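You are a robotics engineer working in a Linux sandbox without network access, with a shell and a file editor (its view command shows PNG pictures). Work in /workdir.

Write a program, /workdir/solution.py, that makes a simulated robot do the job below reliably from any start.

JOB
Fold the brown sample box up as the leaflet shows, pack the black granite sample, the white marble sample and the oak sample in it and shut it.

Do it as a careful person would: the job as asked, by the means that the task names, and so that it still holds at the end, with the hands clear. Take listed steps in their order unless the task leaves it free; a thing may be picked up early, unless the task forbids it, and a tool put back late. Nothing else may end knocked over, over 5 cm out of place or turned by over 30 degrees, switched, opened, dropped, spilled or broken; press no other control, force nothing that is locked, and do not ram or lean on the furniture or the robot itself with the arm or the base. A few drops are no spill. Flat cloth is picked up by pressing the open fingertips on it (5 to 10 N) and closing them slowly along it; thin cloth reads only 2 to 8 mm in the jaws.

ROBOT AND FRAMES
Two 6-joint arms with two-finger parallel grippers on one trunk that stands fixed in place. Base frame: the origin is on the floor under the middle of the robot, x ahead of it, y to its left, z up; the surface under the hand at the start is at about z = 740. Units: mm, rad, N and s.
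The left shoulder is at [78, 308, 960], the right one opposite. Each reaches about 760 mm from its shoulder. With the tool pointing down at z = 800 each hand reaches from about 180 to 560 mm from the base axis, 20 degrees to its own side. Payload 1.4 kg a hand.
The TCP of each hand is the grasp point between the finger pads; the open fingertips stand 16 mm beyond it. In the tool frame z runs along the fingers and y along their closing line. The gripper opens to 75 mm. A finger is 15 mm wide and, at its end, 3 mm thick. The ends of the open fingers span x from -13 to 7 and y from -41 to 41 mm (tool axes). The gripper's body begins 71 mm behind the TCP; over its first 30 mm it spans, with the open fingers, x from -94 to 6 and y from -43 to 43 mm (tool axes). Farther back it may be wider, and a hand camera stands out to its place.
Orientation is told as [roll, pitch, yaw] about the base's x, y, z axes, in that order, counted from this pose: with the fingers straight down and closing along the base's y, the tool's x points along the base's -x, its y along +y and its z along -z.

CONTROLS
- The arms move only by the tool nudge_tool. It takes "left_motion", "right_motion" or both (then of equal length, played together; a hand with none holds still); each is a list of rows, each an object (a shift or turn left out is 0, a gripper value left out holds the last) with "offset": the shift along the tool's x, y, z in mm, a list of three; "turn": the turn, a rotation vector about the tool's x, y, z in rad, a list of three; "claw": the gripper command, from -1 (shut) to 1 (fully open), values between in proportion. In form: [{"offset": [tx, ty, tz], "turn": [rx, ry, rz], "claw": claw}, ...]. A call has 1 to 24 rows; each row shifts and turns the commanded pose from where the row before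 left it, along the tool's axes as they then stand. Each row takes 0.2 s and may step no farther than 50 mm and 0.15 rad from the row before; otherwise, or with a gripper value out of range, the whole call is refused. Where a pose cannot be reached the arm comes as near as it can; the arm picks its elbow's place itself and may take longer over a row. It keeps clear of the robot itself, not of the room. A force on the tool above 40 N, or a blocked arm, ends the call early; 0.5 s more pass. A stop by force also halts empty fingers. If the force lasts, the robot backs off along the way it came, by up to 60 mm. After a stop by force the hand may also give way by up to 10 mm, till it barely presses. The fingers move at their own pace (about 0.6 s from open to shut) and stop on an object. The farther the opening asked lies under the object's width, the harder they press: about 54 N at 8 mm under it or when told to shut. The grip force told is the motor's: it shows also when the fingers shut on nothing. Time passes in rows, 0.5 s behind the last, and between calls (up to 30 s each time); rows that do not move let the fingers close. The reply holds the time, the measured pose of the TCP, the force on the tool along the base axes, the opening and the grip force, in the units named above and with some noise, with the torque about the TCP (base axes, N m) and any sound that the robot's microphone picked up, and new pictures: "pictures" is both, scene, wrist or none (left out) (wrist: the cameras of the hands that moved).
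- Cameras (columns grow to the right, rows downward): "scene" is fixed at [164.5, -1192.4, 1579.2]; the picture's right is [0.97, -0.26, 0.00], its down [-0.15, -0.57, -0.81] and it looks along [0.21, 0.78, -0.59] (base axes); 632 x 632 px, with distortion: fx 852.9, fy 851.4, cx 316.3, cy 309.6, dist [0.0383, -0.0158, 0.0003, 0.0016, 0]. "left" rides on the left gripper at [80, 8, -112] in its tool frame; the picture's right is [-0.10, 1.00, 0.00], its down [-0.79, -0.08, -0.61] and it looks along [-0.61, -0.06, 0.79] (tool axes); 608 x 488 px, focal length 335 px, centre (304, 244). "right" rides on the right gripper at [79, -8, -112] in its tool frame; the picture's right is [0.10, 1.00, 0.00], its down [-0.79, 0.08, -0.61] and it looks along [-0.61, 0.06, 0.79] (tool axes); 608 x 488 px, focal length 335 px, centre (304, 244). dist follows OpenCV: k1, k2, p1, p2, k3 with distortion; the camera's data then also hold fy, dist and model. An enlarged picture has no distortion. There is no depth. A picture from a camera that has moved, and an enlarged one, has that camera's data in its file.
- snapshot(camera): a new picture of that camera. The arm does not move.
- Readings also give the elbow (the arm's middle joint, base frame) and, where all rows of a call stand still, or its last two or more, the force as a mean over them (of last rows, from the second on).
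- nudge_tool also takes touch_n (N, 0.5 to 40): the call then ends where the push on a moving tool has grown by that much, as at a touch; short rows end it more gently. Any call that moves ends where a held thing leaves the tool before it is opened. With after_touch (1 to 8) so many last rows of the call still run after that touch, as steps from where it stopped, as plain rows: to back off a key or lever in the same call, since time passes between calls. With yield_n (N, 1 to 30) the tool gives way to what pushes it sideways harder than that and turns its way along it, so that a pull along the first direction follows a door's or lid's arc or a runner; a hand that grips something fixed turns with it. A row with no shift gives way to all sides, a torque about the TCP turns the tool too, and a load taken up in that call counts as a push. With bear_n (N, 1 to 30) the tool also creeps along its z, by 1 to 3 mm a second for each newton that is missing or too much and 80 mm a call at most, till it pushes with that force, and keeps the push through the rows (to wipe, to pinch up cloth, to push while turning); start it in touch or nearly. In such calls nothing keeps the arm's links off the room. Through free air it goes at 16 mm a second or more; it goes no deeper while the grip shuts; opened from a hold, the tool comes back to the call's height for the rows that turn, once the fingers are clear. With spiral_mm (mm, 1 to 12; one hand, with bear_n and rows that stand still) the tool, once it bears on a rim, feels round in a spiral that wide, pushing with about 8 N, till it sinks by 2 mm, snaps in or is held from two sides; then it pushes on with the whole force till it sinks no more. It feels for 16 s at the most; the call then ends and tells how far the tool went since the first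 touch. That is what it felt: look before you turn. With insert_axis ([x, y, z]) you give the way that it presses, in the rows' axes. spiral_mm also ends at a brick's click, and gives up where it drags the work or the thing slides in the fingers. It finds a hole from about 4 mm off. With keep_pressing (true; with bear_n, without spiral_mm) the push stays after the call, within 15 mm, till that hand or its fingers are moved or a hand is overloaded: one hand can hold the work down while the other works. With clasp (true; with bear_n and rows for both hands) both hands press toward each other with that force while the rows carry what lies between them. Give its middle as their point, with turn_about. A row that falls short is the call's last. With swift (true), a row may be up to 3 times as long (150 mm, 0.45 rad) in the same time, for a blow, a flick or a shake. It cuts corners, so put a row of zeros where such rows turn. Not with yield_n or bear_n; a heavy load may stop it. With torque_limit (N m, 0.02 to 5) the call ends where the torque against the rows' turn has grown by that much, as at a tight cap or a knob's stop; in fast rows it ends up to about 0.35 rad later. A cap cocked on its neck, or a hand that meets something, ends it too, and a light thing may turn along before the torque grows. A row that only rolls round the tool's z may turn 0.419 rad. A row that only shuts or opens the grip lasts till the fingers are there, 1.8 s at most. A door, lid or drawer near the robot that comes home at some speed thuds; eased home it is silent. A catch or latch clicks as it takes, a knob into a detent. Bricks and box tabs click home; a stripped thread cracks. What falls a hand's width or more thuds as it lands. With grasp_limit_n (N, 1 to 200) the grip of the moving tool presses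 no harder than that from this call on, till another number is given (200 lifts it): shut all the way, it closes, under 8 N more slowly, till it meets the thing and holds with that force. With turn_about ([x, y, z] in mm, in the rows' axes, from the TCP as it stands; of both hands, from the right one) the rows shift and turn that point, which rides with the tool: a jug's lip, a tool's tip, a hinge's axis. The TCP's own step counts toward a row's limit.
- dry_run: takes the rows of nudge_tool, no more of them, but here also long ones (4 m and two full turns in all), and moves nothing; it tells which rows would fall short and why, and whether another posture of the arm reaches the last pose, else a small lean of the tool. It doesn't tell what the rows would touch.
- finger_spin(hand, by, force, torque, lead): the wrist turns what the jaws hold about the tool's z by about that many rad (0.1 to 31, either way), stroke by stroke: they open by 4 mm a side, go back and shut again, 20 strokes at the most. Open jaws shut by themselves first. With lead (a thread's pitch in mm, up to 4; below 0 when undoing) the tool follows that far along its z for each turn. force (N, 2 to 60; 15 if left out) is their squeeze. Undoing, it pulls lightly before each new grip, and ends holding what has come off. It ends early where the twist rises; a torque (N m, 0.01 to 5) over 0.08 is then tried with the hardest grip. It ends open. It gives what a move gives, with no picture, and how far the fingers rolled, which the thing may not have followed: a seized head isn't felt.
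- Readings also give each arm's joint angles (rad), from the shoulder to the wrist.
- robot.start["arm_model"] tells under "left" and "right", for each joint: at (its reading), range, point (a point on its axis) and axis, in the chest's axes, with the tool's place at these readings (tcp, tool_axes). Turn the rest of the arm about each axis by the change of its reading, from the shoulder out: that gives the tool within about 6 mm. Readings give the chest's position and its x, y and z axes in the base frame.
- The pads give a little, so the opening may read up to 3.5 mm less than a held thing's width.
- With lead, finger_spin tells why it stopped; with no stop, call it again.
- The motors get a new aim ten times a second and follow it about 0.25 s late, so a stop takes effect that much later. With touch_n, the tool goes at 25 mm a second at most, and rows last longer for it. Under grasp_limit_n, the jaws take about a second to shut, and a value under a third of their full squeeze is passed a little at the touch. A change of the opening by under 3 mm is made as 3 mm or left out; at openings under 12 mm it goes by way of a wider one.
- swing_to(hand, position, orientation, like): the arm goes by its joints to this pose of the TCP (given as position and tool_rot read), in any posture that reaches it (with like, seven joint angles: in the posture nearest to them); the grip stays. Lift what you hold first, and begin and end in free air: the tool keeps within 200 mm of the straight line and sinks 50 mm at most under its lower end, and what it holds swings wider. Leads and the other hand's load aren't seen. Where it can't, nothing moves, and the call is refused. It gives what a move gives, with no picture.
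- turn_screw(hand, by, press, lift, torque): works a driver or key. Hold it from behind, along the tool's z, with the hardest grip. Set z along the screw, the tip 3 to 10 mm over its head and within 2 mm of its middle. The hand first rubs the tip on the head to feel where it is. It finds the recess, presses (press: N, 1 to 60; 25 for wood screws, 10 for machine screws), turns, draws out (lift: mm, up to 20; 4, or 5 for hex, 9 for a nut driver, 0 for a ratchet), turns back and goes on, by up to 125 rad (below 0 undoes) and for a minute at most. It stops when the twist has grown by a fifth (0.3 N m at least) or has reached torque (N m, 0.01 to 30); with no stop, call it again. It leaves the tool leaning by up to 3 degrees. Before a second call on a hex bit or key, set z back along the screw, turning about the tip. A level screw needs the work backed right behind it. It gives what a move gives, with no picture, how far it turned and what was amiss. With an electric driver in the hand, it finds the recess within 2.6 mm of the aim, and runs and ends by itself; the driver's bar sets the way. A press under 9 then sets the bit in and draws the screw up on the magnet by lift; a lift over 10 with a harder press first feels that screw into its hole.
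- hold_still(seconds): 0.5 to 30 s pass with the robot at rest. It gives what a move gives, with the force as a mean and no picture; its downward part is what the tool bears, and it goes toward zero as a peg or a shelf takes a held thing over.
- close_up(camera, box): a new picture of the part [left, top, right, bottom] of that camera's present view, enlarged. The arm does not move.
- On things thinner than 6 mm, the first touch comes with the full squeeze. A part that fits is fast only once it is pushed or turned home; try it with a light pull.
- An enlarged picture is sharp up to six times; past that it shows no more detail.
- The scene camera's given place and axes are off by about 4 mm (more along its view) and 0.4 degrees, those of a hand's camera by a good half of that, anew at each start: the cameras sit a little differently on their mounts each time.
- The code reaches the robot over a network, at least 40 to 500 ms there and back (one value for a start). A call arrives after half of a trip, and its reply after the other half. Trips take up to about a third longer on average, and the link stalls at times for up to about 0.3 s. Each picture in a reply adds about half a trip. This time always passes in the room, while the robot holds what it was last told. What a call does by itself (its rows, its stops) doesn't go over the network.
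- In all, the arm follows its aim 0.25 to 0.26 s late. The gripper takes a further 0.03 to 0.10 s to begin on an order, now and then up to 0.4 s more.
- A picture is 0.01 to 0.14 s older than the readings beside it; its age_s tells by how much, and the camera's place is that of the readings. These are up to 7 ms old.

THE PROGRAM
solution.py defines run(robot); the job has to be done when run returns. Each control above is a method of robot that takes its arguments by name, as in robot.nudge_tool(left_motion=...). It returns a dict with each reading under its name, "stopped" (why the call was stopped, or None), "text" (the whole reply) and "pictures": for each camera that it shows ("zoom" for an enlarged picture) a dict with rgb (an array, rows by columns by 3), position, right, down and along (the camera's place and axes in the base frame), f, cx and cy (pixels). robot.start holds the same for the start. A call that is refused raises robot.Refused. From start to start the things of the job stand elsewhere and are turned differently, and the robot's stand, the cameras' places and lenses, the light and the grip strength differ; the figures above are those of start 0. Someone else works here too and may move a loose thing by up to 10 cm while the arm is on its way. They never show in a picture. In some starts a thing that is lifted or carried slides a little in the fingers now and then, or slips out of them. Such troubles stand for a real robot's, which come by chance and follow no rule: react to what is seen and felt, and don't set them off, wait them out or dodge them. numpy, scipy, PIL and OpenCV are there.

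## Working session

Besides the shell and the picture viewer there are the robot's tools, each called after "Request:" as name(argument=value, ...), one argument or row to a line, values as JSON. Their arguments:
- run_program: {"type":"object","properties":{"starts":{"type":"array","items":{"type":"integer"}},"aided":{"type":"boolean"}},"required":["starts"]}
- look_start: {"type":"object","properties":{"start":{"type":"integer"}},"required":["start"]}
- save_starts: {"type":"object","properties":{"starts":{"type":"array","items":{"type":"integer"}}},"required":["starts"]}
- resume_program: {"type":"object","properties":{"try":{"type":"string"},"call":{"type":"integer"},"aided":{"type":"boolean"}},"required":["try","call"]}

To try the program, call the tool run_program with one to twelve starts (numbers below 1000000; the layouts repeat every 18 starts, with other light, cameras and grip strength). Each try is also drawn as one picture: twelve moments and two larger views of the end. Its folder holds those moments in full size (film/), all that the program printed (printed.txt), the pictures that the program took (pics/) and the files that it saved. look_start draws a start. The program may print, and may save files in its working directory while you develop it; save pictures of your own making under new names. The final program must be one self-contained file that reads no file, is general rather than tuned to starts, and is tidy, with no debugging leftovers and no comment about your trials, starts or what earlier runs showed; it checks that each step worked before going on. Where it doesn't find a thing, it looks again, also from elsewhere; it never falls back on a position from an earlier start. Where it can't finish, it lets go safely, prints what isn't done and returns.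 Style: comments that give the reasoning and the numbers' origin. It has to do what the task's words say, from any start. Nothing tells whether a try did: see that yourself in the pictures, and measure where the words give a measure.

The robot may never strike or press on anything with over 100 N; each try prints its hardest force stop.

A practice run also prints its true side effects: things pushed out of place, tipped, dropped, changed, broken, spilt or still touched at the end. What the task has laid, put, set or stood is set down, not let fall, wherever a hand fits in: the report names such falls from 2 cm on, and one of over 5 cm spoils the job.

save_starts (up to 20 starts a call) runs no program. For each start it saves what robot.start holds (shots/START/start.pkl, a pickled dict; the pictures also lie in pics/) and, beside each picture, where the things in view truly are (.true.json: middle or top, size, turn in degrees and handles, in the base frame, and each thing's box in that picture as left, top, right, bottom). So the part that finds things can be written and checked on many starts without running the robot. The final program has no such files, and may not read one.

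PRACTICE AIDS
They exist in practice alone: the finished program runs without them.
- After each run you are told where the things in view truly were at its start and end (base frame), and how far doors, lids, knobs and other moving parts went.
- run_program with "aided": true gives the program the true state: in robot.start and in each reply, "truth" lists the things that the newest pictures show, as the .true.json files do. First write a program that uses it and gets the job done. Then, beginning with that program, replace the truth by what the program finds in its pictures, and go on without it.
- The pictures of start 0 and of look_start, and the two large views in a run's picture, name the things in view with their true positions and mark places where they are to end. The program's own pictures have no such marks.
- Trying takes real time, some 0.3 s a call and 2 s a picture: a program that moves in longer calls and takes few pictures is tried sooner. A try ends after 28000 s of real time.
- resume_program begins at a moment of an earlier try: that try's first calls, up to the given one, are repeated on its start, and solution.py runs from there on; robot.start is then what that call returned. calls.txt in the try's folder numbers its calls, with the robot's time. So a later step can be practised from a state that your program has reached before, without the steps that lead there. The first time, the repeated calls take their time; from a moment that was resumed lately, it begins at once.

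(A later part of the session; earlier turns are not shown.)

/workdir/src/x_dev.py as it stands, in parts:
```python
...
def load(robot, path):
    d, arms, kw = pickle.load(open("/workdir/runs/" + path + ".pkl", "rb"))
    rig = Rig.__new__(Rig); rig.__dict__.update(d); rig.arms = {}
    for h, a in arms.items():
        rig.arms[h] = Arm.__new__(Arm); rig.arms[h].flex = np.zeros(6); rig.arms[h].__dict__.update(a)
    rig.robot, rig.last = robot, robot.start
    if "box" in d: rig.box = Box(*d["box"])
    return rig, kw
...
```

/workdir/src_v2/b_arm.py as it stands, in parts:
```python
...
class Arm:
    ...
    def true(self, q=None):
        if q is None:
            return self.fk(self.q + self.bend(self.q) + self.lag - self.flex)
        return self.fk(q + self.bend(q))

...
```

```bash
cd /workdir && cat src/e_vis.py src/m_moves.py
```

```text
# ---------------------------------------------------------------- cameras
class Cam:
    def __init__(self, pic, p=None, R=None):
        self.rgb = pic["rgb"]
        self.p = A(pic["position"], float) if p is None else p
        self.R = np.c_[pic["right"], pic["down"], pic["along"]] if R is None else R
        self.f = A([pic["f"], pic.get("fy", pic["f"])])
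        self.c = A([pic["cx"], pic["cy"]])
        self.dist = pic.get("dist")

    def project(self, P, p=None, R=None):
        d = (P - (self.p if p is None else p)) @ (self.R if R is None else R)
        xy = d[..., :2] / np.maximum(d[..., 2:], 1.0)
        if self.dist is not None:
            k1, k2, p1, p2, k3 = self.dist
            x, y = xy[..., 0], xy[..., 1]
            r2 = np.minimum(x * x + y * y, 1.0)
            g = 1 + r2 * (k1 + r2 * (k2 + r2 * k3))
            xy = np.stack([x * g + 2 * p1 * x * y + p2 * (r2 + 2 * x * x),
                           y * g + p1 * (r2 + 2 * y * y) + 2 * p2 * x * y], -1)
        return self.c + self.f * xy


HALF = [(0, 181.3), (33.4, 181.3), (34.7, 184.5), (66, 184.5), (67.4, 181.3), (85.4, 181.3), (88.2, 135.5), (88.2, 128.5),
        (92.5, 128.5), (92.5, 87), (91.5, 81.5), (91.5, 78.5), (94.6, 78.5), (94.6, 138.8), (126, 138.8), (136, 119),
        (136, 78.5), (138, 78.5), (138, -78.5), (136, -78.5), (136, -112.5), (126, -131.5), (94.6, -131.5), (94.6, -78.5),
        (91, -78.5), (91, -128.5), (86.8, -128.5), (86.8, -135), (93.3, -135.2), (102, -140.5), (110.3, -150.5),
        (119.3, -165.6), (125, -177.3), (125, -259.8), (87.5, -275), (86.8, -281.8), (81.5, -282), (70, -319.6), (0, -319.6)]
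OUTLINE = A(HALF + [(-x, y) for x, y in HALF[::-1]])
SLOT = A([(32, 73.6), (68.6, 73.6), (68.6, 78.3), (32, 78.3), (32, 73.6)])


def outline_samples(step=4):
    P, N = [], []
    for poly in (OUTLINE, SLOT, SLOT[::-1] * [-1, 1]):
        for a, b in zip(poly[:-1], poly[1:]):
            L = np.linalg.norm(b - a)
            if L >= 6:
                t = (b - a) / L
                for s in np.linspace(2, L - 2, max(1, int(L / step))):
                    P.append([*(a + t * s), 3.0])
                    N.append([-t[1], t[0], 0])
    return A(P), A(N)


def box_frame(pose):
    return A([pose[0], pose[1], TABLE]), Rz(pose[2])


def hand_mask(h):
    m = np.zeros((488, 608), np.uint8)
    cv2.fillPoly(m, [A([(0, 400), (60, 300), (150, 245), (195, 175), (232, 175), (230, 330), (365, 330), (365, 185), (415, 185),
                        (580, 370), (500, 488), (0, 488)])], 1)
    return m if h == "right" else m[:, ::-1].copy()


def match_outline(cam, pose, mask, reach):
    P0, N = outline_samples()
    o, Rb = box_frame(pose)
    P, N = P0 @ Rb.T + o, N @ Rb.T
    f = cam.rgb.astype(np.float32)
    F = cv2.GaussianBlur(f[..., 0] - f[..., 2], (0, 0), 0.7)
    H, W = F.shape
    uv = cam.project(P)
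    t = cam.project(P + np.cross(N, EZ)) - uv
    n = np.c_[-t[:, 1], t[:, 0]] / (np.linalg.norm(t, axis=1)[:, None] + 1e-9)
    n *= np.sign(((cam.project(P + N) - uv) * n).sum(1))[:, None]
    ok = (uv > 5).all(1) & (uv < [W - 5, H - 5]).all(1) & ((P - cam.p) @ cam.R[:, 2] > 30)
    s = np.arange(-reach - 1, reach + 1.01, 0.25)
    q = uv[:, None] + s[None, :, None] * n[:, None]
    v = map_coordinates(F, [q[..., 1] - 0.5, q[..., 0] - 0.5], order=1, mode="nearest")
    g, s = v[:, :-4] - v[:, 4:], s[2:-2]
    m = map_coordinates(mask, [q[..., 1], q[..., 0]], order=0, mode="nearest")[:, 2:-2]
    g = g * (m == 0)
    ok &= (m[:, len(s) // 2] == 0) & (g.max(1) > 8)
    w = np.clip(g - 0.6 * g.max(1)[:, None], 0, None) * (np.abs(s - s[g.argmax(1)][:, None]) < 2)
    at = uv + ((w * s).sum(1) / (w.sum(1) + 1e-9))[:, None] * n
    return P0[ok], at[ok], n[ok]


def locate_camera(cam, pose, mask, reaches=(40, 30, 20, 12, 6, 3, 2, 2)):
    p0, R0 = cam.p, cam.R
    o, Rb = box_frame(pose)
    x = np.zeros(6)
    for reach in reaches:
        P, at, n = match_outline(cam, pose, mask, reach)
        Pw = P @ Rb.T + o

        def res(x):
            return np.r_[((cam.project(Pw, p0 + x[:3], rv(x[3:]) @ R0) - at) * n).sum(1), x[:3] / 60 * reach, x[3:] / 0.3 * reach]
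        r = least_squares(res, x, loss="cauchy", f_scale=max(0.4, reach / 4), x_scale=[1, 1, 1, .003, .003, .003], max_nfev=12)
        x = r.x
        cam.p, cam.R = p0 + x[:3], rv(x[3:]) @ R0
    e = np.abs(r.fun[:-6])
    good = e < 1.0
    return P[good], at[good], n[good], np.median(e) if len(e) else 9


CAL_SIGMA = np.r_[np.radians([0.7, 1, 1, 2.2, 2, 2]), 2.3, 2.3, 2.3, np.radians([0.25] * 3), 0.5, 0.7, 0.7]


def calibrate(rig, shots, pose):
    """shots: (hand, q, lag, cam, P, at, n)."""
    infos = []
    o, Rb = box_frame(pose)
    for h, q, lag, cam, P, at, n, pose_k in shots:
        ok, Rk = box_frame(pose_k)
        pc, Rc = Rk.T @ (cam.p - ok), Rk.T @ cam.R
        def res(x):
            return ((cam.project(P, pc + x[:3], rv(x[3:]) @ Rc) - at) * n).sum(1)
        J = A([(res(d) - res(d * 0)) / d.sum() for d in np.diag([.1] * 3 + [3e-4] * 3)]).T
        C = np.linalg.inv(J.T @ J / 1.0 ** 2 + 1e-6 * np.eye(6)) + np.diag([0.6] * 3 + [0.002] * 3) ** 2
        infos.append((pc, Rc, np.linalg.cholesky(np.linalg.inv(C)).T))

    def res(x):
        o, Rb = box_frame(x[30:33])
        out = [x[:30] / np.r_[CAL_SIGMA, CAL_SIGMA], (x[30:33] - pose) / 30]
        for s, (pc, Rc, L) in zip(shots, infos):
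            arm = rig.arms[s[0]]
            cal = x[:15] if s[0] == "left" else x[15:30]
            p, R = arm.camera(*arm.fk(s[1] + arm.bend(s[1], cal) + s[2]), cal)
            out.append(L @ np.r_[Rb.T @ (p - o) - pc, logr(Rb.T @ R @ Rc.T)])
        return np.concatenate(out)
    x0 = np.r_[rig.arms["left"].cal, rig.arms["right"].cal, pose]
    r = least_squares(res, x0, loss="soft_l1", f_scale=2.0, x_scale=np.r_[CAL_SIGMA, CAL_SIGMA, 1, 1, 1])
    rig.arms["left"].cal, rig.arms["right"].cal = r.x[:15], r.x[15:30]
    return r.x[30:33], r.fun[33:].reshape(-1, 6)


# ---------------------------------------------------------------- choosing how to stand
def rots(axis, deg):
    return Rotation.from_rotvec(np.radians(deg)[..., None] * axis).as_matrix()


def finger_edges(sides):
    """Points along the four edges of the fingers from the tips up (measured in close-ups): sides (1, -1) is the shut pair."""
    d = np.arange(0, 50.0, 0.5)
    thick = np.interp(d, [0, 26, 65], [3, 6.3, 20])
    return np.vstack([np.c_[x + 0 * d, s * thick, -d] for x in (6.5, -6.2 - 0.87 * d) for s in sides])


def lowest(R):
    """How far the middle of the fingertips stands over their lowest corner."""
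    return 6.4 * np.abs(R[..., 2, 0]) + 3 * np.abs(R[..., 2, 1])


def against(box, name, u, v, R, sides=(1, -1)):
    """Where the shut fingertips are when they lie behind (u, v) of a panel and touch its outer face or its edge."""
    panel = PANELS[name]
    o, Rp = box.frames[name]
    P = finger_edges(sides) @ R.T @ Rp + [u, v, 0]
    behind = (P[:, 0] <= panel.length) & (P[:, 1] >= panel.lo[1]) & (P[:, 1] <= panel.hi[1])
    return box.on(name, u, v, -CARD / 2 - P[behind, 2].max())


def strain(rig, h, q, room, width, blocks=(), near=(), others=()):
    """Cost of arm postures: joints near their limits, and little room to the plate, the table and the panels."""
    floor = block([0, 0, TABLE - 50], [2000, 2000, 50])
    gap = np.minimum(rig.gap(h, q, width, others, blocks), rig.gap(h, q, width, (), [floor, *near], fingers=False))
    return 400 * np.maximum(0, 0.2 - room) + 2000 * np.maximum(0, 0.03 - room) + 2 * np.maximum(0, 15 - gap) + 20 * np.maximum(0, 3 - gap)


def stance(rig, path, pushes, spots, blocks, near, hands=HANDS, width=0.0, hold_width=60.0, tools=None):
    """Choose the hand that works along path, its orientation, and where and how the other hand holds the card down.

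    blocks are kept clear of the working fingers too, near only of the rest of that hand.
    """
    rng, best = rig.rng, None
    for h in hands:
        arm, mate = rig.arms[h], rig.arms[other(h)]
        if tools is None:
            way, tilt = rng.uniform(0, 2 * math.pi, 500), rng.uniform(0, 30, 500)
            R = rots(np.c_[np.cos(way), np.sin(way), 0 * way], tilt) @ rots(EZ, rng.uniform(0, 360, 500)) @ DOWN
            # The slanted edge of the fingers overhangs by 41 degrees, so it must not be what pushes.
            cost = 0.7 * tilt + 150 * np.maximum(0, -(R[:, :, 0] @ A(pushes).T).min(1) - 0.25)
        else:
            R, cost = tools
        q, room = arm.ik(A(path)[None], R[:, None] if R.ndim == 3 else R)
        keep = np.argsort(cost + 400 * np.maximum(0, 0.2 - room.min(1)))[:60]
        R, q, cost = R[keep], q[keep], cost[keep] + strain(rig, h, q[keep], room[keep], width, blocks, near).max(1)
        p, bonus = spots(rng, 1500)
        tilt = rng.uniform(-35, 35, len(p))
        Rh = rots(EZ, rng.uniform(0, 360, len(p))) @ rots(EY, tilt) @ DOWN
        p = p + lowest(Rh)[:, None] * EZ
        qh, room = mate.ik(p, Rh)
        hold = 0.4 * np.abs(tilt) + bonus
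        keep = np.argsort(hold + 400 * np.maximum(0, 0.2 - room))[:250]
        p, Rh, qh = p[keep], Rh[keep], qh[keep]
        hold = hold[keep] + strain(rig, mate.name, qh, room[keep], hold_width, [*blocks, *near])
        keep = np.argsort(hold)[:120]
        for i in np.argsort(cost)[:14]:
            gap = rig.gap(mate.name, qh[keep], hold_width, [(qk, width) for qk in q[i]], fixed=False)
            total = cost[i] + hold[keep] + 2 * np.maximum(0, 30 - gap) + 20 * np.maximum(0, 12 - gap)
            k = keep[total.argmin()]
            if best is None or total.min() < best[0]:
                best = total.min(), h, R[i], (p[k], Rh[k]), (cost[i], hold[k], gap[total.argmin()])
    print("stance", best[1], round(best[0]), A(best[4]))
    return best[1:4]


def patch(box, name, u0, u1, v0, v1):
    """Places on a flat panel for the holding hand; the nearer its middle the better."""
    def spots(rng, n):
        t = rng.uniform(-1, 1, (n, 2))
        o, R = box.frames[name]
        uv = A([u0 + u1, v0 + v1]) / 2 + t * [u1 - u0, v1 - v0] / 2
        return o + uv @ R[:, :2].T + CARD / 2 * EZ, 4 * dot(t, t)
    return spots


# ---------------------------------------------------------------- moves
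def rest_pose(rig, h):
    arm = rig.arms[h]
    return arm.ik(A([270, 380 * arm.side, 900.0]), Rz(20 * arm.side) @ DOWN)[0]


def withdraw(rig, h, height=75):
    """Straight up, till the fingertips are over the walls; at the end of the arm's reach the tool tips outward."""
    arm = rig.arms[h]
    p, R = arm.true(arm.aim)
    if p[2] < TABLE + height - 5:
        rig.play({h: rig.line(h, [(p + 4 * EZ, R)], step=4) + rig.line(h, [above(arm, p, R, TABLE + height - p[2])], step=15)[1:]}, rest=0)


def above(arm, p, R, lift):
    Rs = rots(unit(cross(p - arm.base, EZ)), np.arange(0, 40, 2.0)) @ R
    room = arm.ik(p + lift * EZ, Rs)[1]
    return p + lift * EZ, Rs[np.argmax(room >= min(0.04, room.max()))]


def reach(rig, goals, blocks):
    """Bring the hands to goals {hand: (tip, R, claw)}, in an order in which they pass each other."""
    qs = {h: rig.arms[h].ik(*above(rig.arms[h], p, R, 0))[0] for h, (p, R, claw) in goals.items()}
    for h in goals:
        mate = rig.arms[other(h)]
        if rig.gap(h, qs[h], 75, fixed=False) < 15:
            withdraw(rig, mate.name)
            rig.travel(mate.name, rest_pose(rig, mate.name), blocks=blocks, rest=0)
        withdraw(rig, h)
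        rig.travel(h, qs[h], goals[h][2], blocks, rest=1)
        if np.linalg.norm(rig.error(h)) > 5:
            e = rig.error(h)
            rig.anchor(h)
            rig.play({h: [(qs[h], goals[h][2], None)]})
            print("ANCHOR", h, e, rig.error(h))


def touch(rig, h, p, R, claw=None):
    """Set the fingertips down on what lies at p. A push given before they are down would swing the soft wrist aside."""
    rig.play({h: rig.line(h, [(p + 6 * EZ, R)], step=15, claw=claw) + [(rig.arms[h].ik(p + k * EZ, R)[0], rig.arms[h].claw if claw is None else claw, None)
                                                             for k in (3, 0, -2, -4)]})
    return rig.arms[h].true()


def hold_down(rig, h, p, R, force=16):
    arm = rig.arms[h]
    q = arm.ik(*touch(rig, h, p, R))[0]
    rig.play({h: [(q, arm.claw, -f * force * EZ) for f in (0.4, 0.7, 1)]}, rest=0)


def leaning(e, lean, tilt, flip):
    """Jaws closing along e; the tool's top leans toward e by lean, and about e by tilt."""
    return rv(cross(EZ, e) * math.radians(lean)) @ rv(e * math.radians(tilt)) @ np.c_[cross(e * flip, -EZ), e * flip, -EZ]


def clear_of(rig, h, q, blocks):
    mate = rig.arms[other(h)]
    if rig.gap(h, q, 75, fixed=False).min() < 45:
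        withdraw(rig, mate.name)
        rig.travel(mate.name, rest_pose(rig, mate.name), blocks=blocks, rest=0)


def stroke(rig, box, name, top, dwell=2.0, hands=HANDS):
    panel = PANELS[name]
    o, Rp = box.folded({name: 0}).frames[name]
    e = unit(Rp[:, 0] * [1, 1, 0])
    L, rest = panel.length + (name == 'top') * PANELS['inner'].length, box.angles[name]
    flat = rest < 9
    edge = L * cosd(rest) + 1.5 * sind(rest)
    inside = 14 if flat else min(68 - edge, 35)
    wide = min(inside + edge + (9 if flat else 14), 75)
    lean0 = 4 if flat else 2

    def pose(v, lean, tilt, flip):
        R = leaning(e, lean, tilt, flip)
        return o + v * Rp[:, 1] - inside * e + flip * R[:, 1] * wide / 2 + (1.5 + 6.4 * abs(R[2, 0])) * EZ, R
    best = None
    for h in hands:
        options = [(v, tilt, flip, end) for v in (-15, 0, 15) for tilt in range(-25, 26, 5) for flip in (1, -1) for end in (-44, -39, -34)]
        poses = [[pose(v, lean, tilt, flip) for lean in (lean0, end)] for v, tilt, flip, end in options]
        q, room = rig.arms[h].ik(A([[p for p, R in o] for o in poses]), A([[R for p, R in o] for o in poses]))
        cost = strain(rig, h, q, room, wide, box.blocks(without=[name])).max(1)
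        cost += A([0.1 * abs(v) + 0.9 * abs(tilt) + 2 * (44 + end) for v, tilt, flip, end in options])
        if best is None or cost.min() < best[0]:
            best = cost.min(), h, options[cost.argmin()], q[cost.argmin()]
    _, h, (v, tilt, flip, end), q = best
    arm = rig.arms[h]

    def state():
        p, R = arm.true()
        return 'w%.0f g%.0f u%.0f l%.0f a%s|' % (arm.width, arm.grip, (p - flip * R[:, 1] * arm.width / 2 - o) @ e, math.degrees(math.asin(flip * R[2, 1])), [v for k, v in short(rig).items() if k == name or k == 'inner' or k[:3] == name[:3] and 'side' in name])

    def row(lean, width, claw, press, share=1.0, pull=0.0):
        R = rv(cross(EZ, e) * math.radians(lean)) @ R0
        half = flip * R[:, 1] * width / 2
        return arm.ik(a + half, R)[0], claw_of(claw), np.r_[-press * EZ - pull * e, cross(half, share * press * EZ)]
    p, R = pose(v, lean0, tilt, flip)
    clear_of(rig, h, q, box.blocks())
    if np.linalg.norm(arm.true(arm.aim)[0] - p) > 70 or np.linalg.norm(logr(arm.true(arm.aim)[1].T @ R)) > 0.3:
        reach(rig, {h: (p + 60 * EZ, R, claw_of(wide))}, box.blocks())
        rig.last = rig.call('snapshot', camera=h)
    p, R0 = touch(rig, h, p, R, claw_of(wide))
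    a = p - flip * R0[:, 1] * arm.width / 2
    s = state()
    rig.play({h: [row(0, w, 0, f, 0.5 if flat else 1) for w, f in zip(np.linspace(wide, inside + edge, 4), (6, 11, 15, 15))]},
             rest=6, grasp_limit_n=12 if flat else 7)
    s += state()
    p, R0 = arm.true()
    a, w = p - flip * R0[:, 1] * arm.width / 2, arm.width
    d, turn = max(0, w - edge), end - lean0
    al0 = math.degrees(math.atan2(L * sind(rest), w))

    def width_at(lean):
        al = al0 - lean
        return (d * cosd(al) + math.sqrt(max(0, L * L - (d * sind(al)) ** 2))) * cosd(al0) + w - d - edge
    if rest > 50:
        d = -(a - o) @ e
    last = max(5, d * cosd(end) + L * cosd(top + end) + 2 if top + end <= 90 else (d * sind(top) + 3) / sind(top + end))
    if rest > 50:
        rig.play({h: [row(lean, x, last, 17, 1, 1) for lean, x in zip(np.linspace(0, turn, 9), np.linspace(w, last, 9))]})
        s += state()
    elif w > edge - 6:
        rig.play({h: [row(lean, width_at(lean), last, 17, 1, 0 if flat else 3.5) for lean in np.linspace(0, turn, 10)]}, rest=3, **({'grasp_limit_n': 4} if name == 'top' else {}))
        s += state()
    else:
        turn = 0
    if turn and last + 7 < arm.width < L - 8 and not flat:
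        rig.play({h: [row(turn, x, last, f) for x, f in zip(np.linspace(arm.width, last, 5), (3, 7, 11, 15, 15))]}, grasp_limit_n=15)
        s += state()
    if turn and arm.width < L - 8 and not flat:
        rig.call("hold_still", seconds=dwell)
        s += state()
    rig.play({h: [row(turn, x, x, 10) for x in np.linspace(arm.width, wide, 4)[1:]] + [row(lean, wide, wide, 4) for lean in np.linspace(turn, 0, 4)[1:]]},
             rest=0, grasp_limit_n=200)
    b = tbox(rig, False)
    withdraw(rig, h, 25)
    print(name, h[0], round(best[0]), best[2], s, b.angles[name], b.pose - box.pose)


def fold_ear(rig, box, name, top, spots, restore=False):
    panel, start = PANELS[name], box.angles[name]
    states = [box.folded({name: a}) for a in np.linspace(start, top, math.ceil((top - start) / 11) + 1)]
    few = states[::max(1, len(states) // 3)] + states[-1:]
    v = -6 * np.sign(box.frames[name][1][2, 1])

    def out(b):
        return panel.length - np.interp(b.angles[name], [0, 60], [7, 17])
    h, R, (ph, Rh) = stance(rig, [box.on(name, out(box), v, -25) + 45 * EZ] + [b.on(name, out(b), v, -8) for b in few],
                            [b.frames[name][1][:, 2] for b in few], spots, box.blocks([name, panel.parent]), box.blocks() + states[-1].blocks())
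    arm = rig.arms[h]
    first = against(box, name, out(box), v, R) - 12 * unit(box.frames[name][1][:, 2] * [1, 1, 0])
    reach(rig, {other(h): (ph + 60 * EZ, Rh, claw_of(60)), h: (first + 50 * EZ, R, -1)}, box.blocks())
    hold_down(rig, other(h), ph, Rh, 10)
    track = rig.line(h, [(first, R)], step=15)
    rig.play({h: track + [(arm.ik(against(b, name, out(b), v, R), R)[0], -1, 0.6 * b.frames[name][1][:, 2]) for b in states]}, rest=12)
    print(" swept", name, short(rig), rig.error(h))
    back = [box.folded({name: a}) for a in np.linspace(top, 0.58 * (top - 12) - 20, 5)]
    rig.play({h: [(arm.ik(against(b, name, out(b), v, R), R)[0], -1, None) for b in back]}, rest=0)
    withdraw(rig, h)
    if restore:
        side = panel.parent
        v = 0.7 * (box.frames[name][0] - box.frames[side][0]) @ box.frames[side][1][:, 1]
        out, home = (against(box.folded({side: a}), side, 36, v, R) for a in (50, 96))
        rig.play({h: rig.line(h, [(out + 45 * EZ, R), (out, R)], step=20) + [(arm.ik(out + t * (home - out), R)[0], -1, None) for t in (.3, .6, .8, 1, 1, 1, .7, .4)]}, rest=0)
        withdraw(rig, h)
    withdraw(rig, other(h))


# y and z of the leading fingertip, opening, outward lean
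ROLL_PATH = A([(188, 5, 0, 38, 0, 0), (168, 7, 0, 38, -1, 0), (160, 24, 0, 38, -.5, 1), (146, 41, 0, 38, -.7, 1), (126, 53, 30, 38, -1, .7), (104, 60, 50, 30, -1.5, 0),
               (82, 63, 60, 20, -2, 0), (70, 63, 60, 10, -3.5, -1), (65, 58, 55, 0, -2, -4), (63, 50, 50, 0, -1, -6)], float)


def roll_front(rig, box):
    Y = box.R[:, 1]

    def pose(y, z, width, lean, fy, fz, tilt, flip):
        R = rv(cross(EZ, Y) * math.radians(lean)) @ leaning(Y, 0, tilt, flip)
        return box.at(0, y, z) + flip * R[:, 1] * width / 2 + 10 * cross(Y * flip, -EZ), R
    options = [(tilt, flip) for tilt in range(-30, 31, 5) for flip in (1, -1)]
    few = ROLL_PATH[::2]
    Rs = A([[pose(*k, *o)[1] for k in few] for o in options])
    h, R, (ph, Rh) = stance(rig, [pose(*k, 0, 1)[0] for k in few], None, patch(box, "base", -55, -20, -40, 40),
                            [], box.blocks(["inner"]), width=55, tools=(Rs, A([0.5 * abs(t) for t, f in options])))
    option = options[np.abs(Rs - R).sum((1, 2, 3)).argmin()]
    arm = rig.arms[h]
    first, R = pose(*ROLL_PATH[0], *option)
    reach(rig, {other(h): (ph + 60 * EZ, Rh, claw_of(60)), h: (first + 55 * EZ, R, -1)}, box.blocks())
    hold_down(rig, other(h), ph, Rh)
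    rig.go(h, first + 2 * EZ, R, step=15)
    for a, b in zip(ROLL_PATH[:-1], ROLL_PATH[1:]):
        ks = np.linspace(a, b, 4)[1:]
        rig.play({h: [(arm.ik(*pose(*k, *option))[0], claw_of(k[2]), box.R @ [0, *k[4:]]) for k in ks]}, rest=0, **({'grasp_limit_n': 8} if b[1] < 30 and b[0] < 80 else {}))
        if b[0] > 90: continue
        snap(rig, box.at(0, 80, 30), 90)
        print(b, list(short(rig).values()), rig.error(h) @ box.R, arm.width, arm.grip)
    def lead():
        p, R = arm.true()
        return (p - option[1] * R[:, 1] * arm.width / 2 - box.o) @ box.R

    def tell(tag):
        snap(rig, box.at(0, 80, 30), 90)
        print(tag, list(short(rig).values()), arm.width, arm.grip, lead(), arm.force)
    for f in (7, 10, 13, 16, 18, 18, 18):
        z = lead()[2] - 6
        if z < 26:
            break
        y = np.interp(z, [25, 45], [56, 63])
        rig.play({h: [(arm.ik(*pose(y, z, 50, 0, 0, 0, *option))[0], claw_of(50), f * (-EZ + max(0, 45 - z) / 60 * Y))]}, rest=4)
        tell(f)
    for g, f in ((6, 3), (15, 8), (200, 5)):
        z = max(14, lead()[2] - 4)
        rig.play({h: [(arm.ik(*pose(72, z, 11, 0, 0, 0, *option))[0], -1, -f * EZ)]}, rest=6, grasp_limit_n=g)
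        tell((g, f))
    rig.play({h: [(arm.aim, claw_of(30), None)]}, rest=2, grasp_limit_n=200)
    withdraw(rig, h)
    withdraw(rig, other(h))
    snap(rig, box.at(0, 80, 30), 90)


def choose(rig, options, poses, cost, width, blocks=(), near=(), hands=HANDS):
    """The hand and the option whose poses strain the arm least."""
    table = [poses(*option) for option in options]
    p, R = A([[p for p, R in row] for row in table]), A([[R for p, R in row] for row in table])
    own, best = A([cost(*option) for option in options]), None
    for h in hands:
        q, room = rig.arms[h].ik(p, R)
        total = own + strain(rig, h, q, room, width, blocks, near).max(1)
        if best is None or total.min() < best[0]:
            best = total.min(), h, options[total.argmin()], q[total.argmin()]
    return best


def twist(rig, box, name, top, dwell=2.0):
    start = box.angles[name]
    up = np.sign(box.frames[name][1][2, 1])

    def pose(angle, flip, way, tilt, lag=0.0):
        b = box.folded({name: angle})
        z = rv(Rz(way)[:, 1] * -math.radians(tilt)) @ -EZ
        x = box.folded({name: angle + lag}).frames[name][1][:, 0] * flip
        y = unit(cross(z, x))
        return b.on(name, 44 if flip > 0 else 36, 0), np.c_[cross(y, z), y, z]
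    options = [(flip, way, tilt) for flip in (1, -1) for way, tilt in [(0, 0)] + [(w, t) for w in range(0, 360, 45) for t in (5, 10, 15)]]
    cost, h, option, q = choose(rig, options, lambda *o: [pose(a, *o, lag) for a, lag in zip(np.linspace(start, top, 5), (0, 9, 9, 9, 9))],
                                lambda flip, way, tilt: tilt, 12, near=box.blocks())
    arm = rig.arms[h]
    p, R = pose(start, *option)
    clear_of(rig, h, q, box.blocks())
    reach(rig, {h: (p + 40 * EZ, R, claw_of(32))}, box.blocks())
    rig.last = rig.call('snapshot', camera=h)
    track = rig.line(h, [(p, R)], step=12)
    track += [(track[-1][0], claw_of(9), None)] * 2
    turn = np.linspace(start, top, math.ceil((top - start) / 7.5) + 1)[1:]
    rig.play({h: track + [(arm.ik(*pose(a, *option, min(9, (a - start) / 4)))[0], claw_of(9), None) for a in turn]}, rest=round(5 * dwell))
    s = short(rig), rig.error(h), arm.width, arm.grip
    back = np.linspace(top, 0.6 * (top - 12), 9)[1:]
    rig.play({h: [(arm.ik(*pose(a, *option))[0], claw_of(w), None) for a, w in zip(back, (9, 9, 9, 14, 20, 26, 26, 26))]}, rest=0)
    withdraw(rig, h)
    b = tbox(rig, False)
    print(name, h[0], round(cost), option, *s, '->', b.angles[name], b.angles[PANELS[name].parent], b.pose - box.pose)
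```

```bash
cd /workdir && cat src/x_dev.py dev/e.py mk.sh dev/smoke.py dev/lib.py; ls runs | tail -15; ls start0/pics
```

```text
# ---------------------------------------------------------------- dev helpers
def truth(rig):
    return {t["name"].replace("brown sample box ", ""): t for t in rig.last.get("truth", [])}
def angles(rig):
    return {k: v["now"] for k, v in truth(rig).items() if "now" in v and abs(v["now"]) > 0.4}
def true_box(rig):
    b = truth(rig).get("brown sample box")
    return None if b is None else (b["centre"], (b["yaw"]) % 360 - 180, b["tilt"])
def save(rig, name, **kw):
    d = {k: v for k, v in rig.__dict__.items() if k not in ("robot", "last", "arms", "box")}
    if hasattr(rig, "box"): d["box"] = (rig.box.pose, rig.box.angles, rig.box.table)
    pickle.dump((d, {h: a.__dict__ for h, a in rig.arms.items()}, kw), open(name + ".pkl", "wb"))
    print("CHECKPOINT", name, rig.calls)
def load(robot, path):
    d, arms, kw = pickle.load(open("/workdir/runs/" + path + ".pkl", "rb"))
    rig = Rig.__new__(Rig); rig.__dict__.update(d); rig.arms = {}
    for h, a in arms.items():
        rig.arms[h] = Arm.__new__(Arm); rig.arms[h].flex = np.zeros(6); rig.arms[h].__dict__.update(a)
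    rig.robot, rig.last = robot, robot.start
    if "box" in d: rig.box = Box(*d["box"])
    return rig, kw
def zoom(rig, P, half=60):
    u, v = Cam(rig.scene).project(A(P, float))
    u = min(max(u, half), 632 - half); v = min(max(v, half), 632 - half)
    r = rig.call("close_up", camera="scene", box=[int(u - half), int(v - half), int(u + half), int(v + half)])
    if "truth" in r: rig.last = r
    return r
def park(rig, h):
    arm = rig.arms[h]
    rig.travel(h, arm.ik(A([260, 400 * arm.side, 915.]), Rz(25 * arm.side) @ DOWN)[0])
def dev_calibrate(rig):
    rig.scene = dict(rig.robot.start["pictures"]["scene"]); rig.scene["rgb"] = None
    c, th, _ = true_box(rig)
    pose = A([c[0], c[1], th], float)
    shots = []
    for h in HANDS: rig.anchor(h)
    park(rig, "left")
    for h, sg in (("right", -1), ("left", 1)):
        arm = rig.arms[h]
        for dx, dy, z, pitch, lean, roll in [(-30, -40, 910, -5, 0, 0), (-30, -40, 865, -10, 20, 70), (-30, -20, 835, -25, -20, 0), (-30, -40, 865, -10, -15, -70), (-30, 0, 825, 0, 15, -20)]:
            p = A([c[0] + dx, c[1] + dy, z])
            if h == 'left': p += [-20, 60, 0]; pitch -= 12
            az = math.degrees(math.atan2(p[1] - 300 * sg, p[0] - 60))
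            q, e = arm.ik(p, Rz(az) @ Ry(pitch) @ Rx(lean) @ Rz(roll) @ DOWN)
            rig.travel(h, np.clip(q, arm.lim[:, 0] + .05, arm.lim[:, 1] - .05), rest=3)
            e0 = rig.error(h); qq, lag = arm.q.copy(), arm.lag.copy()
            r = rig.call("snapshot", camera=h)
            cam = Cam(r["pictures"][h], *arm.camera(*arm.true()))
            P, at, n, e = locate_camera(cam, pose, hand_mask(h))
            cam.rgb = None
            print(h[0], len(P), round(e, 2), e0, end=' ')
            if len(P) > 80 and e < 0.4: shots.append((h, qq, lag, cam, P, at, n, pose))
        park(rig, h)
    pose2, e = calibrate(rig, shots, pose)
    print("pose", pose, pose2, "res", np.round(e.std(0), 2))
    rig.pose = pose2
def tool(z, y):
    z = unit(z); y = unit(y - z * (y @ z))
    return np.c_[np.cross(y, z), y, z]
def montage(name, ims, cols=4, size=400):
    if not ims: return
    ims = [cv2.resize(i, (size, size * i.shape[0] // i.shape[1]), interpolation=cv2.INTER_AREA) for i in ims]
    ims = [np.pad(i, ((0, size - i.shape[0]), (0, 0), (0, 0))) for i in ims]
    while len(ims) % cols: ims.append(ims[0] * 0)
    cv2.imwrite(name + ".png", np.vstack([np.hstack(ims[i:i + cols]) for i in range(0, len(ims), cols)])[..., ::-1])

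TRUE_NAME = {n: n.replace("far", "left").replace("near", "right") for n in PANELS}
TRUE_NAME.update({"front": "front wall", "top": "wall top", "inner": "inner wall", "back": "back wall", "flap": "lid flap", "far wing": "left lid wing", "near wing": "right lid wing"})
def tbox(rig, pic=True):
    """box from truth, shifted into the arms' frame"""
    if pic: zoom(rig, [*rig.box.pose[:2], 760] if hasattr(rig, 'box') else [350, -80, 740], 170)
    T = truth(rig)
    old = getattr(rig, 'box', None)
    ang = dict(old.angles) if old else {}
    ang.update({n: T[t]["now"] for n, t in TRUE_NAME.items() if t in T})
    c, th, tilt = true_box(rig) or (old.pose - rig.delta[:3], old.pose[2] - rig.delta[2], 0)
    b = Box([c[0], c[1], th], ang)
    # refine the turn from the far-off panels' middles
    a, w = 0, 1.0 * 100 ** 2
    for n in ("lid", "flap", "far wing", "near wing", "inner", "far side", "near side", "front", "back"):
        if TRUE_NAME[n] in T and n not in ("far wing", "near wing") and abs(ang.get(n, 0)) < 1:
            m = b.on(n, *(PANELS[n].lo + PANELS[n].hi) / 2) - b.o; t = A(T[TRUE_NAME[n]]["centre"]) - b.o
            a += m[0] * t[1] - m[1] * t[0]; w += m[0] ** 2 + m[1] ** 2
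    rig.box = Box(A([c[0], c[1], th + math.degrees(a / w)]) + rig.delta[:3], ang, TABLE + rig.delta[3])
    return rig.box
def show(rig, tag=""):
    b = tbox(rig)
    print(tag, b.pose, {k: round(v) for k, v in b.angles.items() if abs(v) > 1}, 'tilt', true_box(rig)[2], 'call', rig.calls)
    return b
IMS = []
def snap(rig, P, half=70): IMS.append(zoom(rig, P, half)['pictures']['zoom']['rgb'])
def short(rig): return {n: round(truth(rig)[t]["now"]) for n, t in TRUE_NAME.items() if t in truth(rig) and abs(truth(rig)[t]["now"]) > 1}
import time
def run(robot):
    rig,kw=load(robot,'045_start16/b')
    t=time.time()
    for name in ('far back ear','near back ear','far front ear','near front ear'):
        box=rig.box
        fold_ear(rig,box,name,158,patch(box,'front',-60,30,-50,50) if 'back' in name else patch(box,'lid',0,100,-60,60),'front' in name)
        tbox(rig)
    show(rig)
    save(rig,'c')
    stroke(rig,rig.box,'top',90)
    for h in HANDS: withdraw(rig,h)
    show(rig)
    save(rig,'d')
    print(time.time()-t,time.process_time())
#!/bin/bash
cd /workdir; cat src/[a-w]_*.py src/x_dev.py ${1:-dev/e.py} > solution.py; python3 -c "import ast;ast.parse(open('solution.py').read())"
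# kinematic smoke test of solution.py: perfect tracking, nothing moves
import sys,os,pickle
src=open('/workdir/solution.py').read()
os.makedirs('/tmp/smoke',exist_ok=True); os.chdir('/tmp/smoke')
exec(compile(src,'/workdir/solution.py','exec'))
class FR:
    class Refused(Exception): pass
    def __init__(s,n): s.start=pickle.load(open(f'/workdir/shots/{n}/start.pkl','rb'))
def call(self,name,**kw):
    self.calls+=1
    for a in self.arms.values():
        a.q=a.aim.copy(); a.width=(a.claw+1)*37.5
    p=self.robot.start['pictures']
    return dict(stopped=None,text='',pictures=dict(p,zoom=p['scene']))
Rig.call=call
def tbox(rig,pic=True): return rig.box
def true_box(rig): return rig.box.pose,rig.box.pose[2],0
run(FR(int(sys.argv[1]) if len(sys.argv)>1 else 16))
import glob
exec(''.join(open(f).read() for f in sorted(glob.glob('/workdir/src/[a-x]_*.py'))))
class FakeRobot:
    def __init__(s,n): s.start=pickle.load(open(f'/workdir/shots/{n}/start.pkl','rb'))
036_start16
037_start16
038_start16
039_start16
040_start16
041_start16
042_start16
043_start16
044_start16
045_start16
046_start16
047_start16
048_start16
049_start16
050_start16
000_left.json
000_left.png
000_right.json
000_right.png
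000_scene.json
000_scene.png
```

View /workdir/start0/pics/000_scene.png

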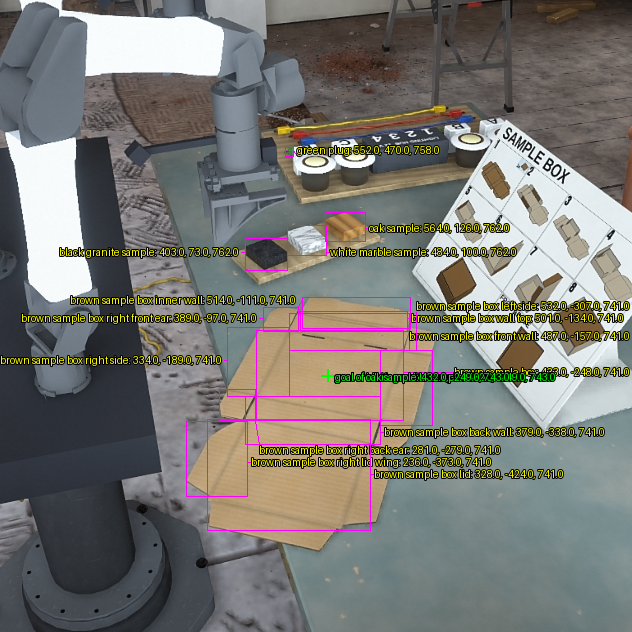

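```bash
cd /workdir && ls pics | head -40; ls runs/001*/ runs/001*/pics runs/002*/pics | head -40; cat runs/050_start16/printed.txt | cut -c1-220 | tail -20; cat shots/16/pics/*scene*.true.json | head -c 2500
```

```text
Traceback (most recent call last):
  File "solution.py", line 1038, in run
    fold_ear(rig,box,name,158,patch(box,'front',-60,30,-50,50) if 'back' in name else patch(box,'lid',0,100,-60,60),'front' in name)
    ~~~~~~~~^^^^^^^^^^^^^^^^^^^^^^^^^^^^^^^^^^^^^^^^^^^^^^^^^^^^^^^^^^^^^^^^^^^^^^^^^^^^^^^^^^^^^^^^^^^^^^^^^^^^^^^^^^^^^^^^^^^^^^^^
  File "solution.py", line 828, in fold_ear
    reach(rig, {other(h): (ph + 60 * EZ, Rh, claw_of(60)), h: (first + 50 * EZ, R, -1)}, box.blocks())
    ~~~~~^^^^^^^^^^^^^^^^^^^^^^^^^^^^^^^^^^^^^^^^^^^^^^^^^^^^^^^^^^^^^^^^^^^^^^^^^^^^^^^^^^^^^^^^^^^^^
  File "solution.py", line 706, in reach
    rig.travel(h, qs[h], goals[h][2], blocks, rest=1)
    ~~~~~~~~~~^^^^^^^^^^^^^^^^^^^^^^^^^^^^^^^^^^^^^^^
  File "solution.py", line 386, in travel
    return self.play({h: track}, rest=rest)
           ~~~~~~~~~^^^^^^^^^^^^^^^^^^^^^^^
  File "solution.py", line 315, in play
    raise Failed("the move was cut short")
<run_path>.Failed: the move was cut short
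{"time_s": 0.0, "things": [{"name": "brown sample box", "centre": [401.0, -45.0, 741.0], "size": [183.0, 163.0, 3.0], "yaw": -164.0, "tilt": 0, "foot_top_z": [740.0, 743.0], "box": [234, 313, 394, 430]}, {"name": "black granite sample", "centre": [381.0, 309.0, 762.0], "size": [60.0, 50.0, 20.0], "yaw": -100.0, "tilt": 0, "foot_top_z": [752.0, 772.0], "box": [252, 206, 280, 234]}, {"name": "brown sample box inside", "top": [402.0, -46.0, 743.0], "size": [156.0, 126.0], "yaw": -164.0}, {"name": "white marble sample", "centre": [464.0, 290.0, 762.0], "size": [60.0, 50.0, 20.0], "yaw": -107.0, "tilt": 0, "foot_top_z": [752.0, 772.0], "box": [297, 207, 327, 236]}, {"name": "oak sample", "centre": [547.0, 270.0, 762.0], "size": [60.0, 50.0, 20.0], "yaw": -101.0, "tilt": 0, "foot_top_z": [752.0, 772.0], "box": [344, 209, 373, 236]}, {"name": "sample board", "centre": [464.0, 290.0, 746.0], "size": [100.0, 260.0, 12.0], "yaw": -103.0, "tilt": 0, "foot_top_z": [740.0, 752.0], "box": [239, 209, 383, 249]}, {"name": "brown sample box right front ear", "centre": [261.0, 27.0, 741.0], "handles": [[259.0, 50.0, 741.0]], "moves": "turns", "axis": [0.96, 0.27, 0.0], "pivot": [269.0, -1.0, 741.0], "now": -0.0, "shut_open": [90.0, 0.0], "box": [198, 328, 233, 362]}, {"name": "brown sample box right side", "centre": [291.0, -76.0, 741.0], "moves": "turns", "axis": [-0.27, 0.96, 0.0], "pivot": [313.0, -70.0, 741.0], "now": 0.0, "shut_open": [90.0, 0.0], "box": [205, 352, 277, 441]}, {"name": "brown sample box inner wall", "centre": [358.0, 108.0, 741.0], "handles": [[354.0, 122.0, 741.0]], "moves": "turns", "axis": [0.96, 0.27, 0.0], "pivot": [364.0, 86.0, 741.0], "now": 0.0, "shut_open": [90.0, 0.0], "box": [215, 279, 324, 328]}, {"name": "brown sample box front wall", "centre": [373.0, 57.0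, 741.0], "moves": "turns", "axis": [0.96, 0.27, 0.0], "pivot": [379.0, 34.0, 741.0], "now": -0.0, "shut_open": [90.0, 0.0], "box": [223, 295, 340, 350]}, {"name": "brown sample box wall top", "centre": [365.0, 82.0, 741.0], "moves": "turns", "axis": [0.96, 0.27, 0.0], "pivot": [366.0, 79.0, 741.0], "now": -0.0, "shut_open": [90.0, 0.0], "box": [223, 294, 325, 330]}, {"name": "brown sample box left front ear", "centre": [483.0, 90.0, 741.0], "handles": [[467.0, 109.0, 741.0]], "moves": "turns", "axis": [0.96, 0.27, 0.0], "pivot": [491.0, 62.0, 741.0], "now": -0.0, "shut_open": [90.0, 0.0], "box": [326, 286, 365, 314]}, {"name": "brown sample box right back ear", "centre": [319.0, -177.0,ls: cannot access 'runs/001*/': No such file or directory
ls: cannot access 'runs/001*/pics': No such file or directory
ls: cannot access 'runs/002*/pics': No such file or directory
```

```bash
cd /workdir && ls runs | head -20; ls runs/* -d | wc -l; find runs -name "*zoom*.png" | head -5; python3 - <<'E'
import json
d=json.load(open([__import__('glob').glob('shots/16/pics/*scene*.true.json')][0][0]))
for t in d['things']:
    print({k:v for k,v in t.items() if k not in ('box',)})
print([k for k in d if k!='things'])
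E
```

```text
002_start1
003_start13
004_start4
005_start16
005_start4
006_start4
007_start4
008_start4
009_start4
010_start4
011_start4
012_start4
013_start4
014_start4
015_start12
016_start12
017_start12
018_start3
019_start3
020_start3
50
runs/047_start16/pics/303_zoom.png
runs/047_start16/pics/292_zoom.png
runs/047_start16/pics/290_zoom.png
runs/047_start16/pics/296_zoom.png
runs/047_start16/pics/280_zoom.png
{'name': 'brown sample box', 'centre': [401.0, -45.0, 741.0], 'size': [183.0, 163.0, 3.0], 'yaw': -164.0, 'tilt': 0, 'foot_top_z': [740.0, 743.0]}
{'name': 'black granite sample', 'centre': [381.0, 309.0, 762.0], 'size': [60.0, 50.0, 20.0], 'yaw': -100.0, 'tilt': 0, 'foot_top_z': [752.0, 772.0]}
{'name': 'brown sample box inside', 'top': [402.0, -46.0, 743.0], 'size': [156.0, 126.0], 'yaw': -164.0}
{'name': 'white marble sample', 'centre': [464.0, 290.0, 762.0], 'size': [60.0, 50.0, 20.0], 'yaw': -107.0, 'tilt': 0, 'foot_top_z': [752.0, 772.0]}
{'name': 'oak sample', 'centre': [547.0, 270.0, 762.0], 'size': [60.0, 50.0, 20.0], 'yaw': -101.0, 'tilt': 0, 'foot_top_z': [752.0, 772.0]}
{'name': 'sample board', 'centre': [464.0, 290.0, 746.0], 'size': [100.0, 260.0, 12.0], 'yaw': -103.0, 'tilt': 0, 'foot_top_z': [740.0, 752.0]}
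{'name': 'brown sample box right front ear', 'centre': [261.0, 27.0, 741.0], 'handles': [[259.0, 50.0, 741.0]], 'moves': 'turns', 'axis': [0.96, 0.27, 0.0], 'pivot': [269.0, -1.0, 741.0], 'now': -0.0, 'shut_open': [90.0, 0.0]}
{'name': 'brown sample box right side', 'centre': [291.0, -76.0, 741.0], 'moves': 'turns', 'axis': [-0.27, 0.96, 0.0], 'pivot': [313.0, -70.0, 741.0], 'now': 0.0, 'shut_open': [90.0, 0.0]}
{'name': 'brown sample box inner wall', 'centre': [358.0, 108.0, 741.0], 'handles': [[354.0, 122.0, 741.0]], 'moves': 'turns', 'axis': [0.96, 0.27, 0.0], 'pivot': [364.0, 86.0, 741.0], 'now': 0.0, 'shut_open': [90.0, 0.0]}
{'name': 'brown sample box front wall', 'centre': [373.0, 57.0, 741.0], 'moves': 'turns', 'axis': [0.96, 0.27, 0.0], 'pivot': [379.0, 34.0, 741.0], 'now': -0.0, 'shut_open': [90.0, 0.0]}
{'name': 'brown sample box wall top', 'centre': [365.0, 82.0, 741.0], 'moves': 'turns', 'axis': [0.96, 0.27, 0.0], 'pivot': [366.0, 79.0, 741.0], 'now': -0.0, 'shut_open': [90.0, 0.0]}
{'name': 'brown sample box left front ear', 'centre': [483.0, 90.0, 741.0], 'handles': [[467.0, 109.0, 741.0]], 'moves': 'turns', 'axis': [0.96, 0.27, 0.0], 'pivot': [491.0, 62.0, 741.0], 'now': -0.0, 'shut_open': [90.0, 0.0]}
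{'name': 'brown sample box right back ear', 'centre': [319.0, -177.0, 741.0], 'handles': [[329.0, -195.0, 741.0]], 'moves': 'turns', 'axis': [-0.96, -0.27, 0.0], 'pivot': [311.0, -152.0, 741.0], 'now': 0.0, 'shut_open': [90.0, 0.0]}
{'name': 'brown sample box back wall', 'centre': [430.0, -146.0, 741.0], 'moves': 'turns', 'axis': [-0.96, -0.27, 0.0], 'pivot': [424.0, -123.0, 741.0], 'now': -0.0, 'shut_open': [90.0, 0.0]}
{'name': 'brown sample box left side', 'centre': [512.0, -13.0, 741.0], 'moves': 'turns', 'axis': [0.27, -0.96, 0.0], 'pivot': [489.0, -20.0, 741.0], 'now': 0.0, 'shut_open': [90.0, 0.0]}
{'name': 'brown sample box right lid wing', 'centre': [357.0, -274.0, 741.0], 'handles': [[348.0, -288.0, 741.0]], 'moves': 'turns', 'axis': [-0.27, 0.96, 0.0], 'pivot': [374.0, -266.0, 741.0], 'now': 0.0, 'shut_open': [90.0, 0.0]}
['time_s']
```

```bash
cd /workdir && ls runs/002_start1/pics runs/002_start1 | head -30; python3 - <<'E'
import json,glob
for f in sorted(glob.glob('shots/0/pics/*scene*.true.json')):
    d=json.load(open(f))
    for t in d['things']:
        if 'handles' in t or 'goal' in t['name']: print({k:v for k,v in t.items() if k in ('name','handles','pivot','centre','top','shut_open')})
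E
```

```text
runs/002_start1:
calls.txt
film.png
printed.txt
solution.py
{'name': 'brown sample box right back ear', 'centre': [281.0, -279.0, 741.0], 'handles': [[274.0, -298.0, 741.0]], 'pivot': [294.0, -256.0, 741.0], 'shut_open': [90.0, 0.0]}
{'name': 'brown sample box right front ear', 'centre': [389.0, -97.0, 741.0], 'handles': [[404.0, -79.0, 741.0]], 'pivot': [374.0, -121.0, 741.0], 'shut_open': [90.0, 0.0]}
{'name': 'brown sample box right lid wing', 'centre': [236.0, -373.0, 741.0], 'handles': [[220.0, -376.0, 741.0]], 'pivot': [253.0, -380.0, 741.0], 'shut_open': [90.0, 0.0]}
{'name': 'brown sample box inner wall', 'centre': [514.0, -111.0, 741.0], 'handles': [[522.0, -99.0, 741.0]], 'pivot': [502.0, -131.0, 741.0], 'shut_open': [90.0, 0.0]}ls: cannot access 'runs/002_start1/pics': No such file or directory
```

```bash
cd /workdir && python3 - <<'E'
import cv2
im=cv2.imread('start0/pics/000_scene.png'); print(im.shape)
import glob
print(glob.glob('/workdir/**/*leaf*',recursive=True)[:5], glob.glob('/tmp/*leaf*')[:5])
print(sorted(glob.glob('runs/00[3-6]*/*'))[:30])
E
```

```text
(632, 632, 3)
[] []
['runs/003_start13/calls.txt', 'runs/003_start13/film.png', 'runs/003_start13/log.pkl', 'runs/003_start13/printed.txt', 'runs/003_start13/solution.py', 'runs/004_start4/calls.txt', 'runs/004_start4/film.png', 'runs/004_start4/log.pkl', 'runs/004_start4/printed.txt', 'runs/004_start4/solution.py', 'runs/005_start16/calls.txt', 'runs/005_start16/film.png', 'runs/005_start16/printed.txt', 'runs/005_start16/solution.py', 'runs/005_start4/calls.txt', 'runs/005_start4/film.png', 'runs/005_start4/printed.txt', 'runs/005_start4/solution.py', 'runs/006_start4/cal.pkl', 'runs/006_start4/calls.txt', 'runs/006_start4/film.png', 'runs/006_start4/printed.txt', 'runs/006_start4/solution.py']
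```

```bash
cd /workdir && head -12 runs/050_start16/printed.txt | cut -c1-700; tail -4 runs/050_start16/calls.txt | cut -c1-400; grep -h "other arm" runs/*/printed.txt | cut -c1-330 | tail -6
```

```text
stance right 4 [ 1.9  1.6 29.7]
 swept far back ear {'far side': 77, 'far back ear': 153, 'near side': 82} [ 3.1 -4.1  1.1]
stance right 3 [ 0.3  2.4 32.6]
TEXT 164 ['left hand out of reach, approached as far as the arm can: row 16 (row 16: the arm would meet the other arm; short by 3.0 mm and 0.035 rad)']
Traceback (most recent call last):
  File "solution.py", line 1038, in run
    fold_ear(rig,box,name,158,patch(box,'front',-60,30,-50,50) if 'back' in name else patch(box,'lid',0,100,-60,60),'front' in name)
    ~~~~~~~~^^^^^^^^^^^^^^^^^^^^^^^^^^^^^^^^^^^^^^^^^^^^^^^^^^^^^^^^^^^^^^^^^^^^^^^^^^^^^^^^^^^^^^^^^^^^^^^^^^^^^^^^^^^^^^^^^^^^^^^^
161 357.5 s nudge_tool
162 359.2 s nudge_tool
163 359.3 s close_up
164 363.6 s nudge_tool
right hand would fall short: row 12, 14, 15, 16, 17, 18 (row 12: the arm would meet the other arm; short by 10.0 mm and 0.035 rad; no clear posture reaches the last pose from here)
TEXT 84 ['right hand out of reach, approached as far as the arm can: row 11 (row 11: the arm would meet the other arm; short by 5.0 mm and 0.017 rad)']
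TEXT 115 ['right hand out of reach, approached as far as the arm can: row 2 (row 2: the arm would meet the other arm; short by 24.0 mm and 0.0 rad)']
TEXT 55 ['right hand out of reach, approached as far as the arm can: row 3 (row 3: the arm would meet the other arm; short by 7.0 mm and 0.035 rad)']
TEXT 137 ['left hand out of reach, approached as far as the arm can: row 4 (row 4: the arm would meet the other arm; short by 6.0 mm and 0.0 rad)']
TEXT 164 ['left hand out of reach, approached as far as the arm can: row 16 (row 16: the arm would meet the other arm; short by 3.0 mm and 0.035 rad)']
```

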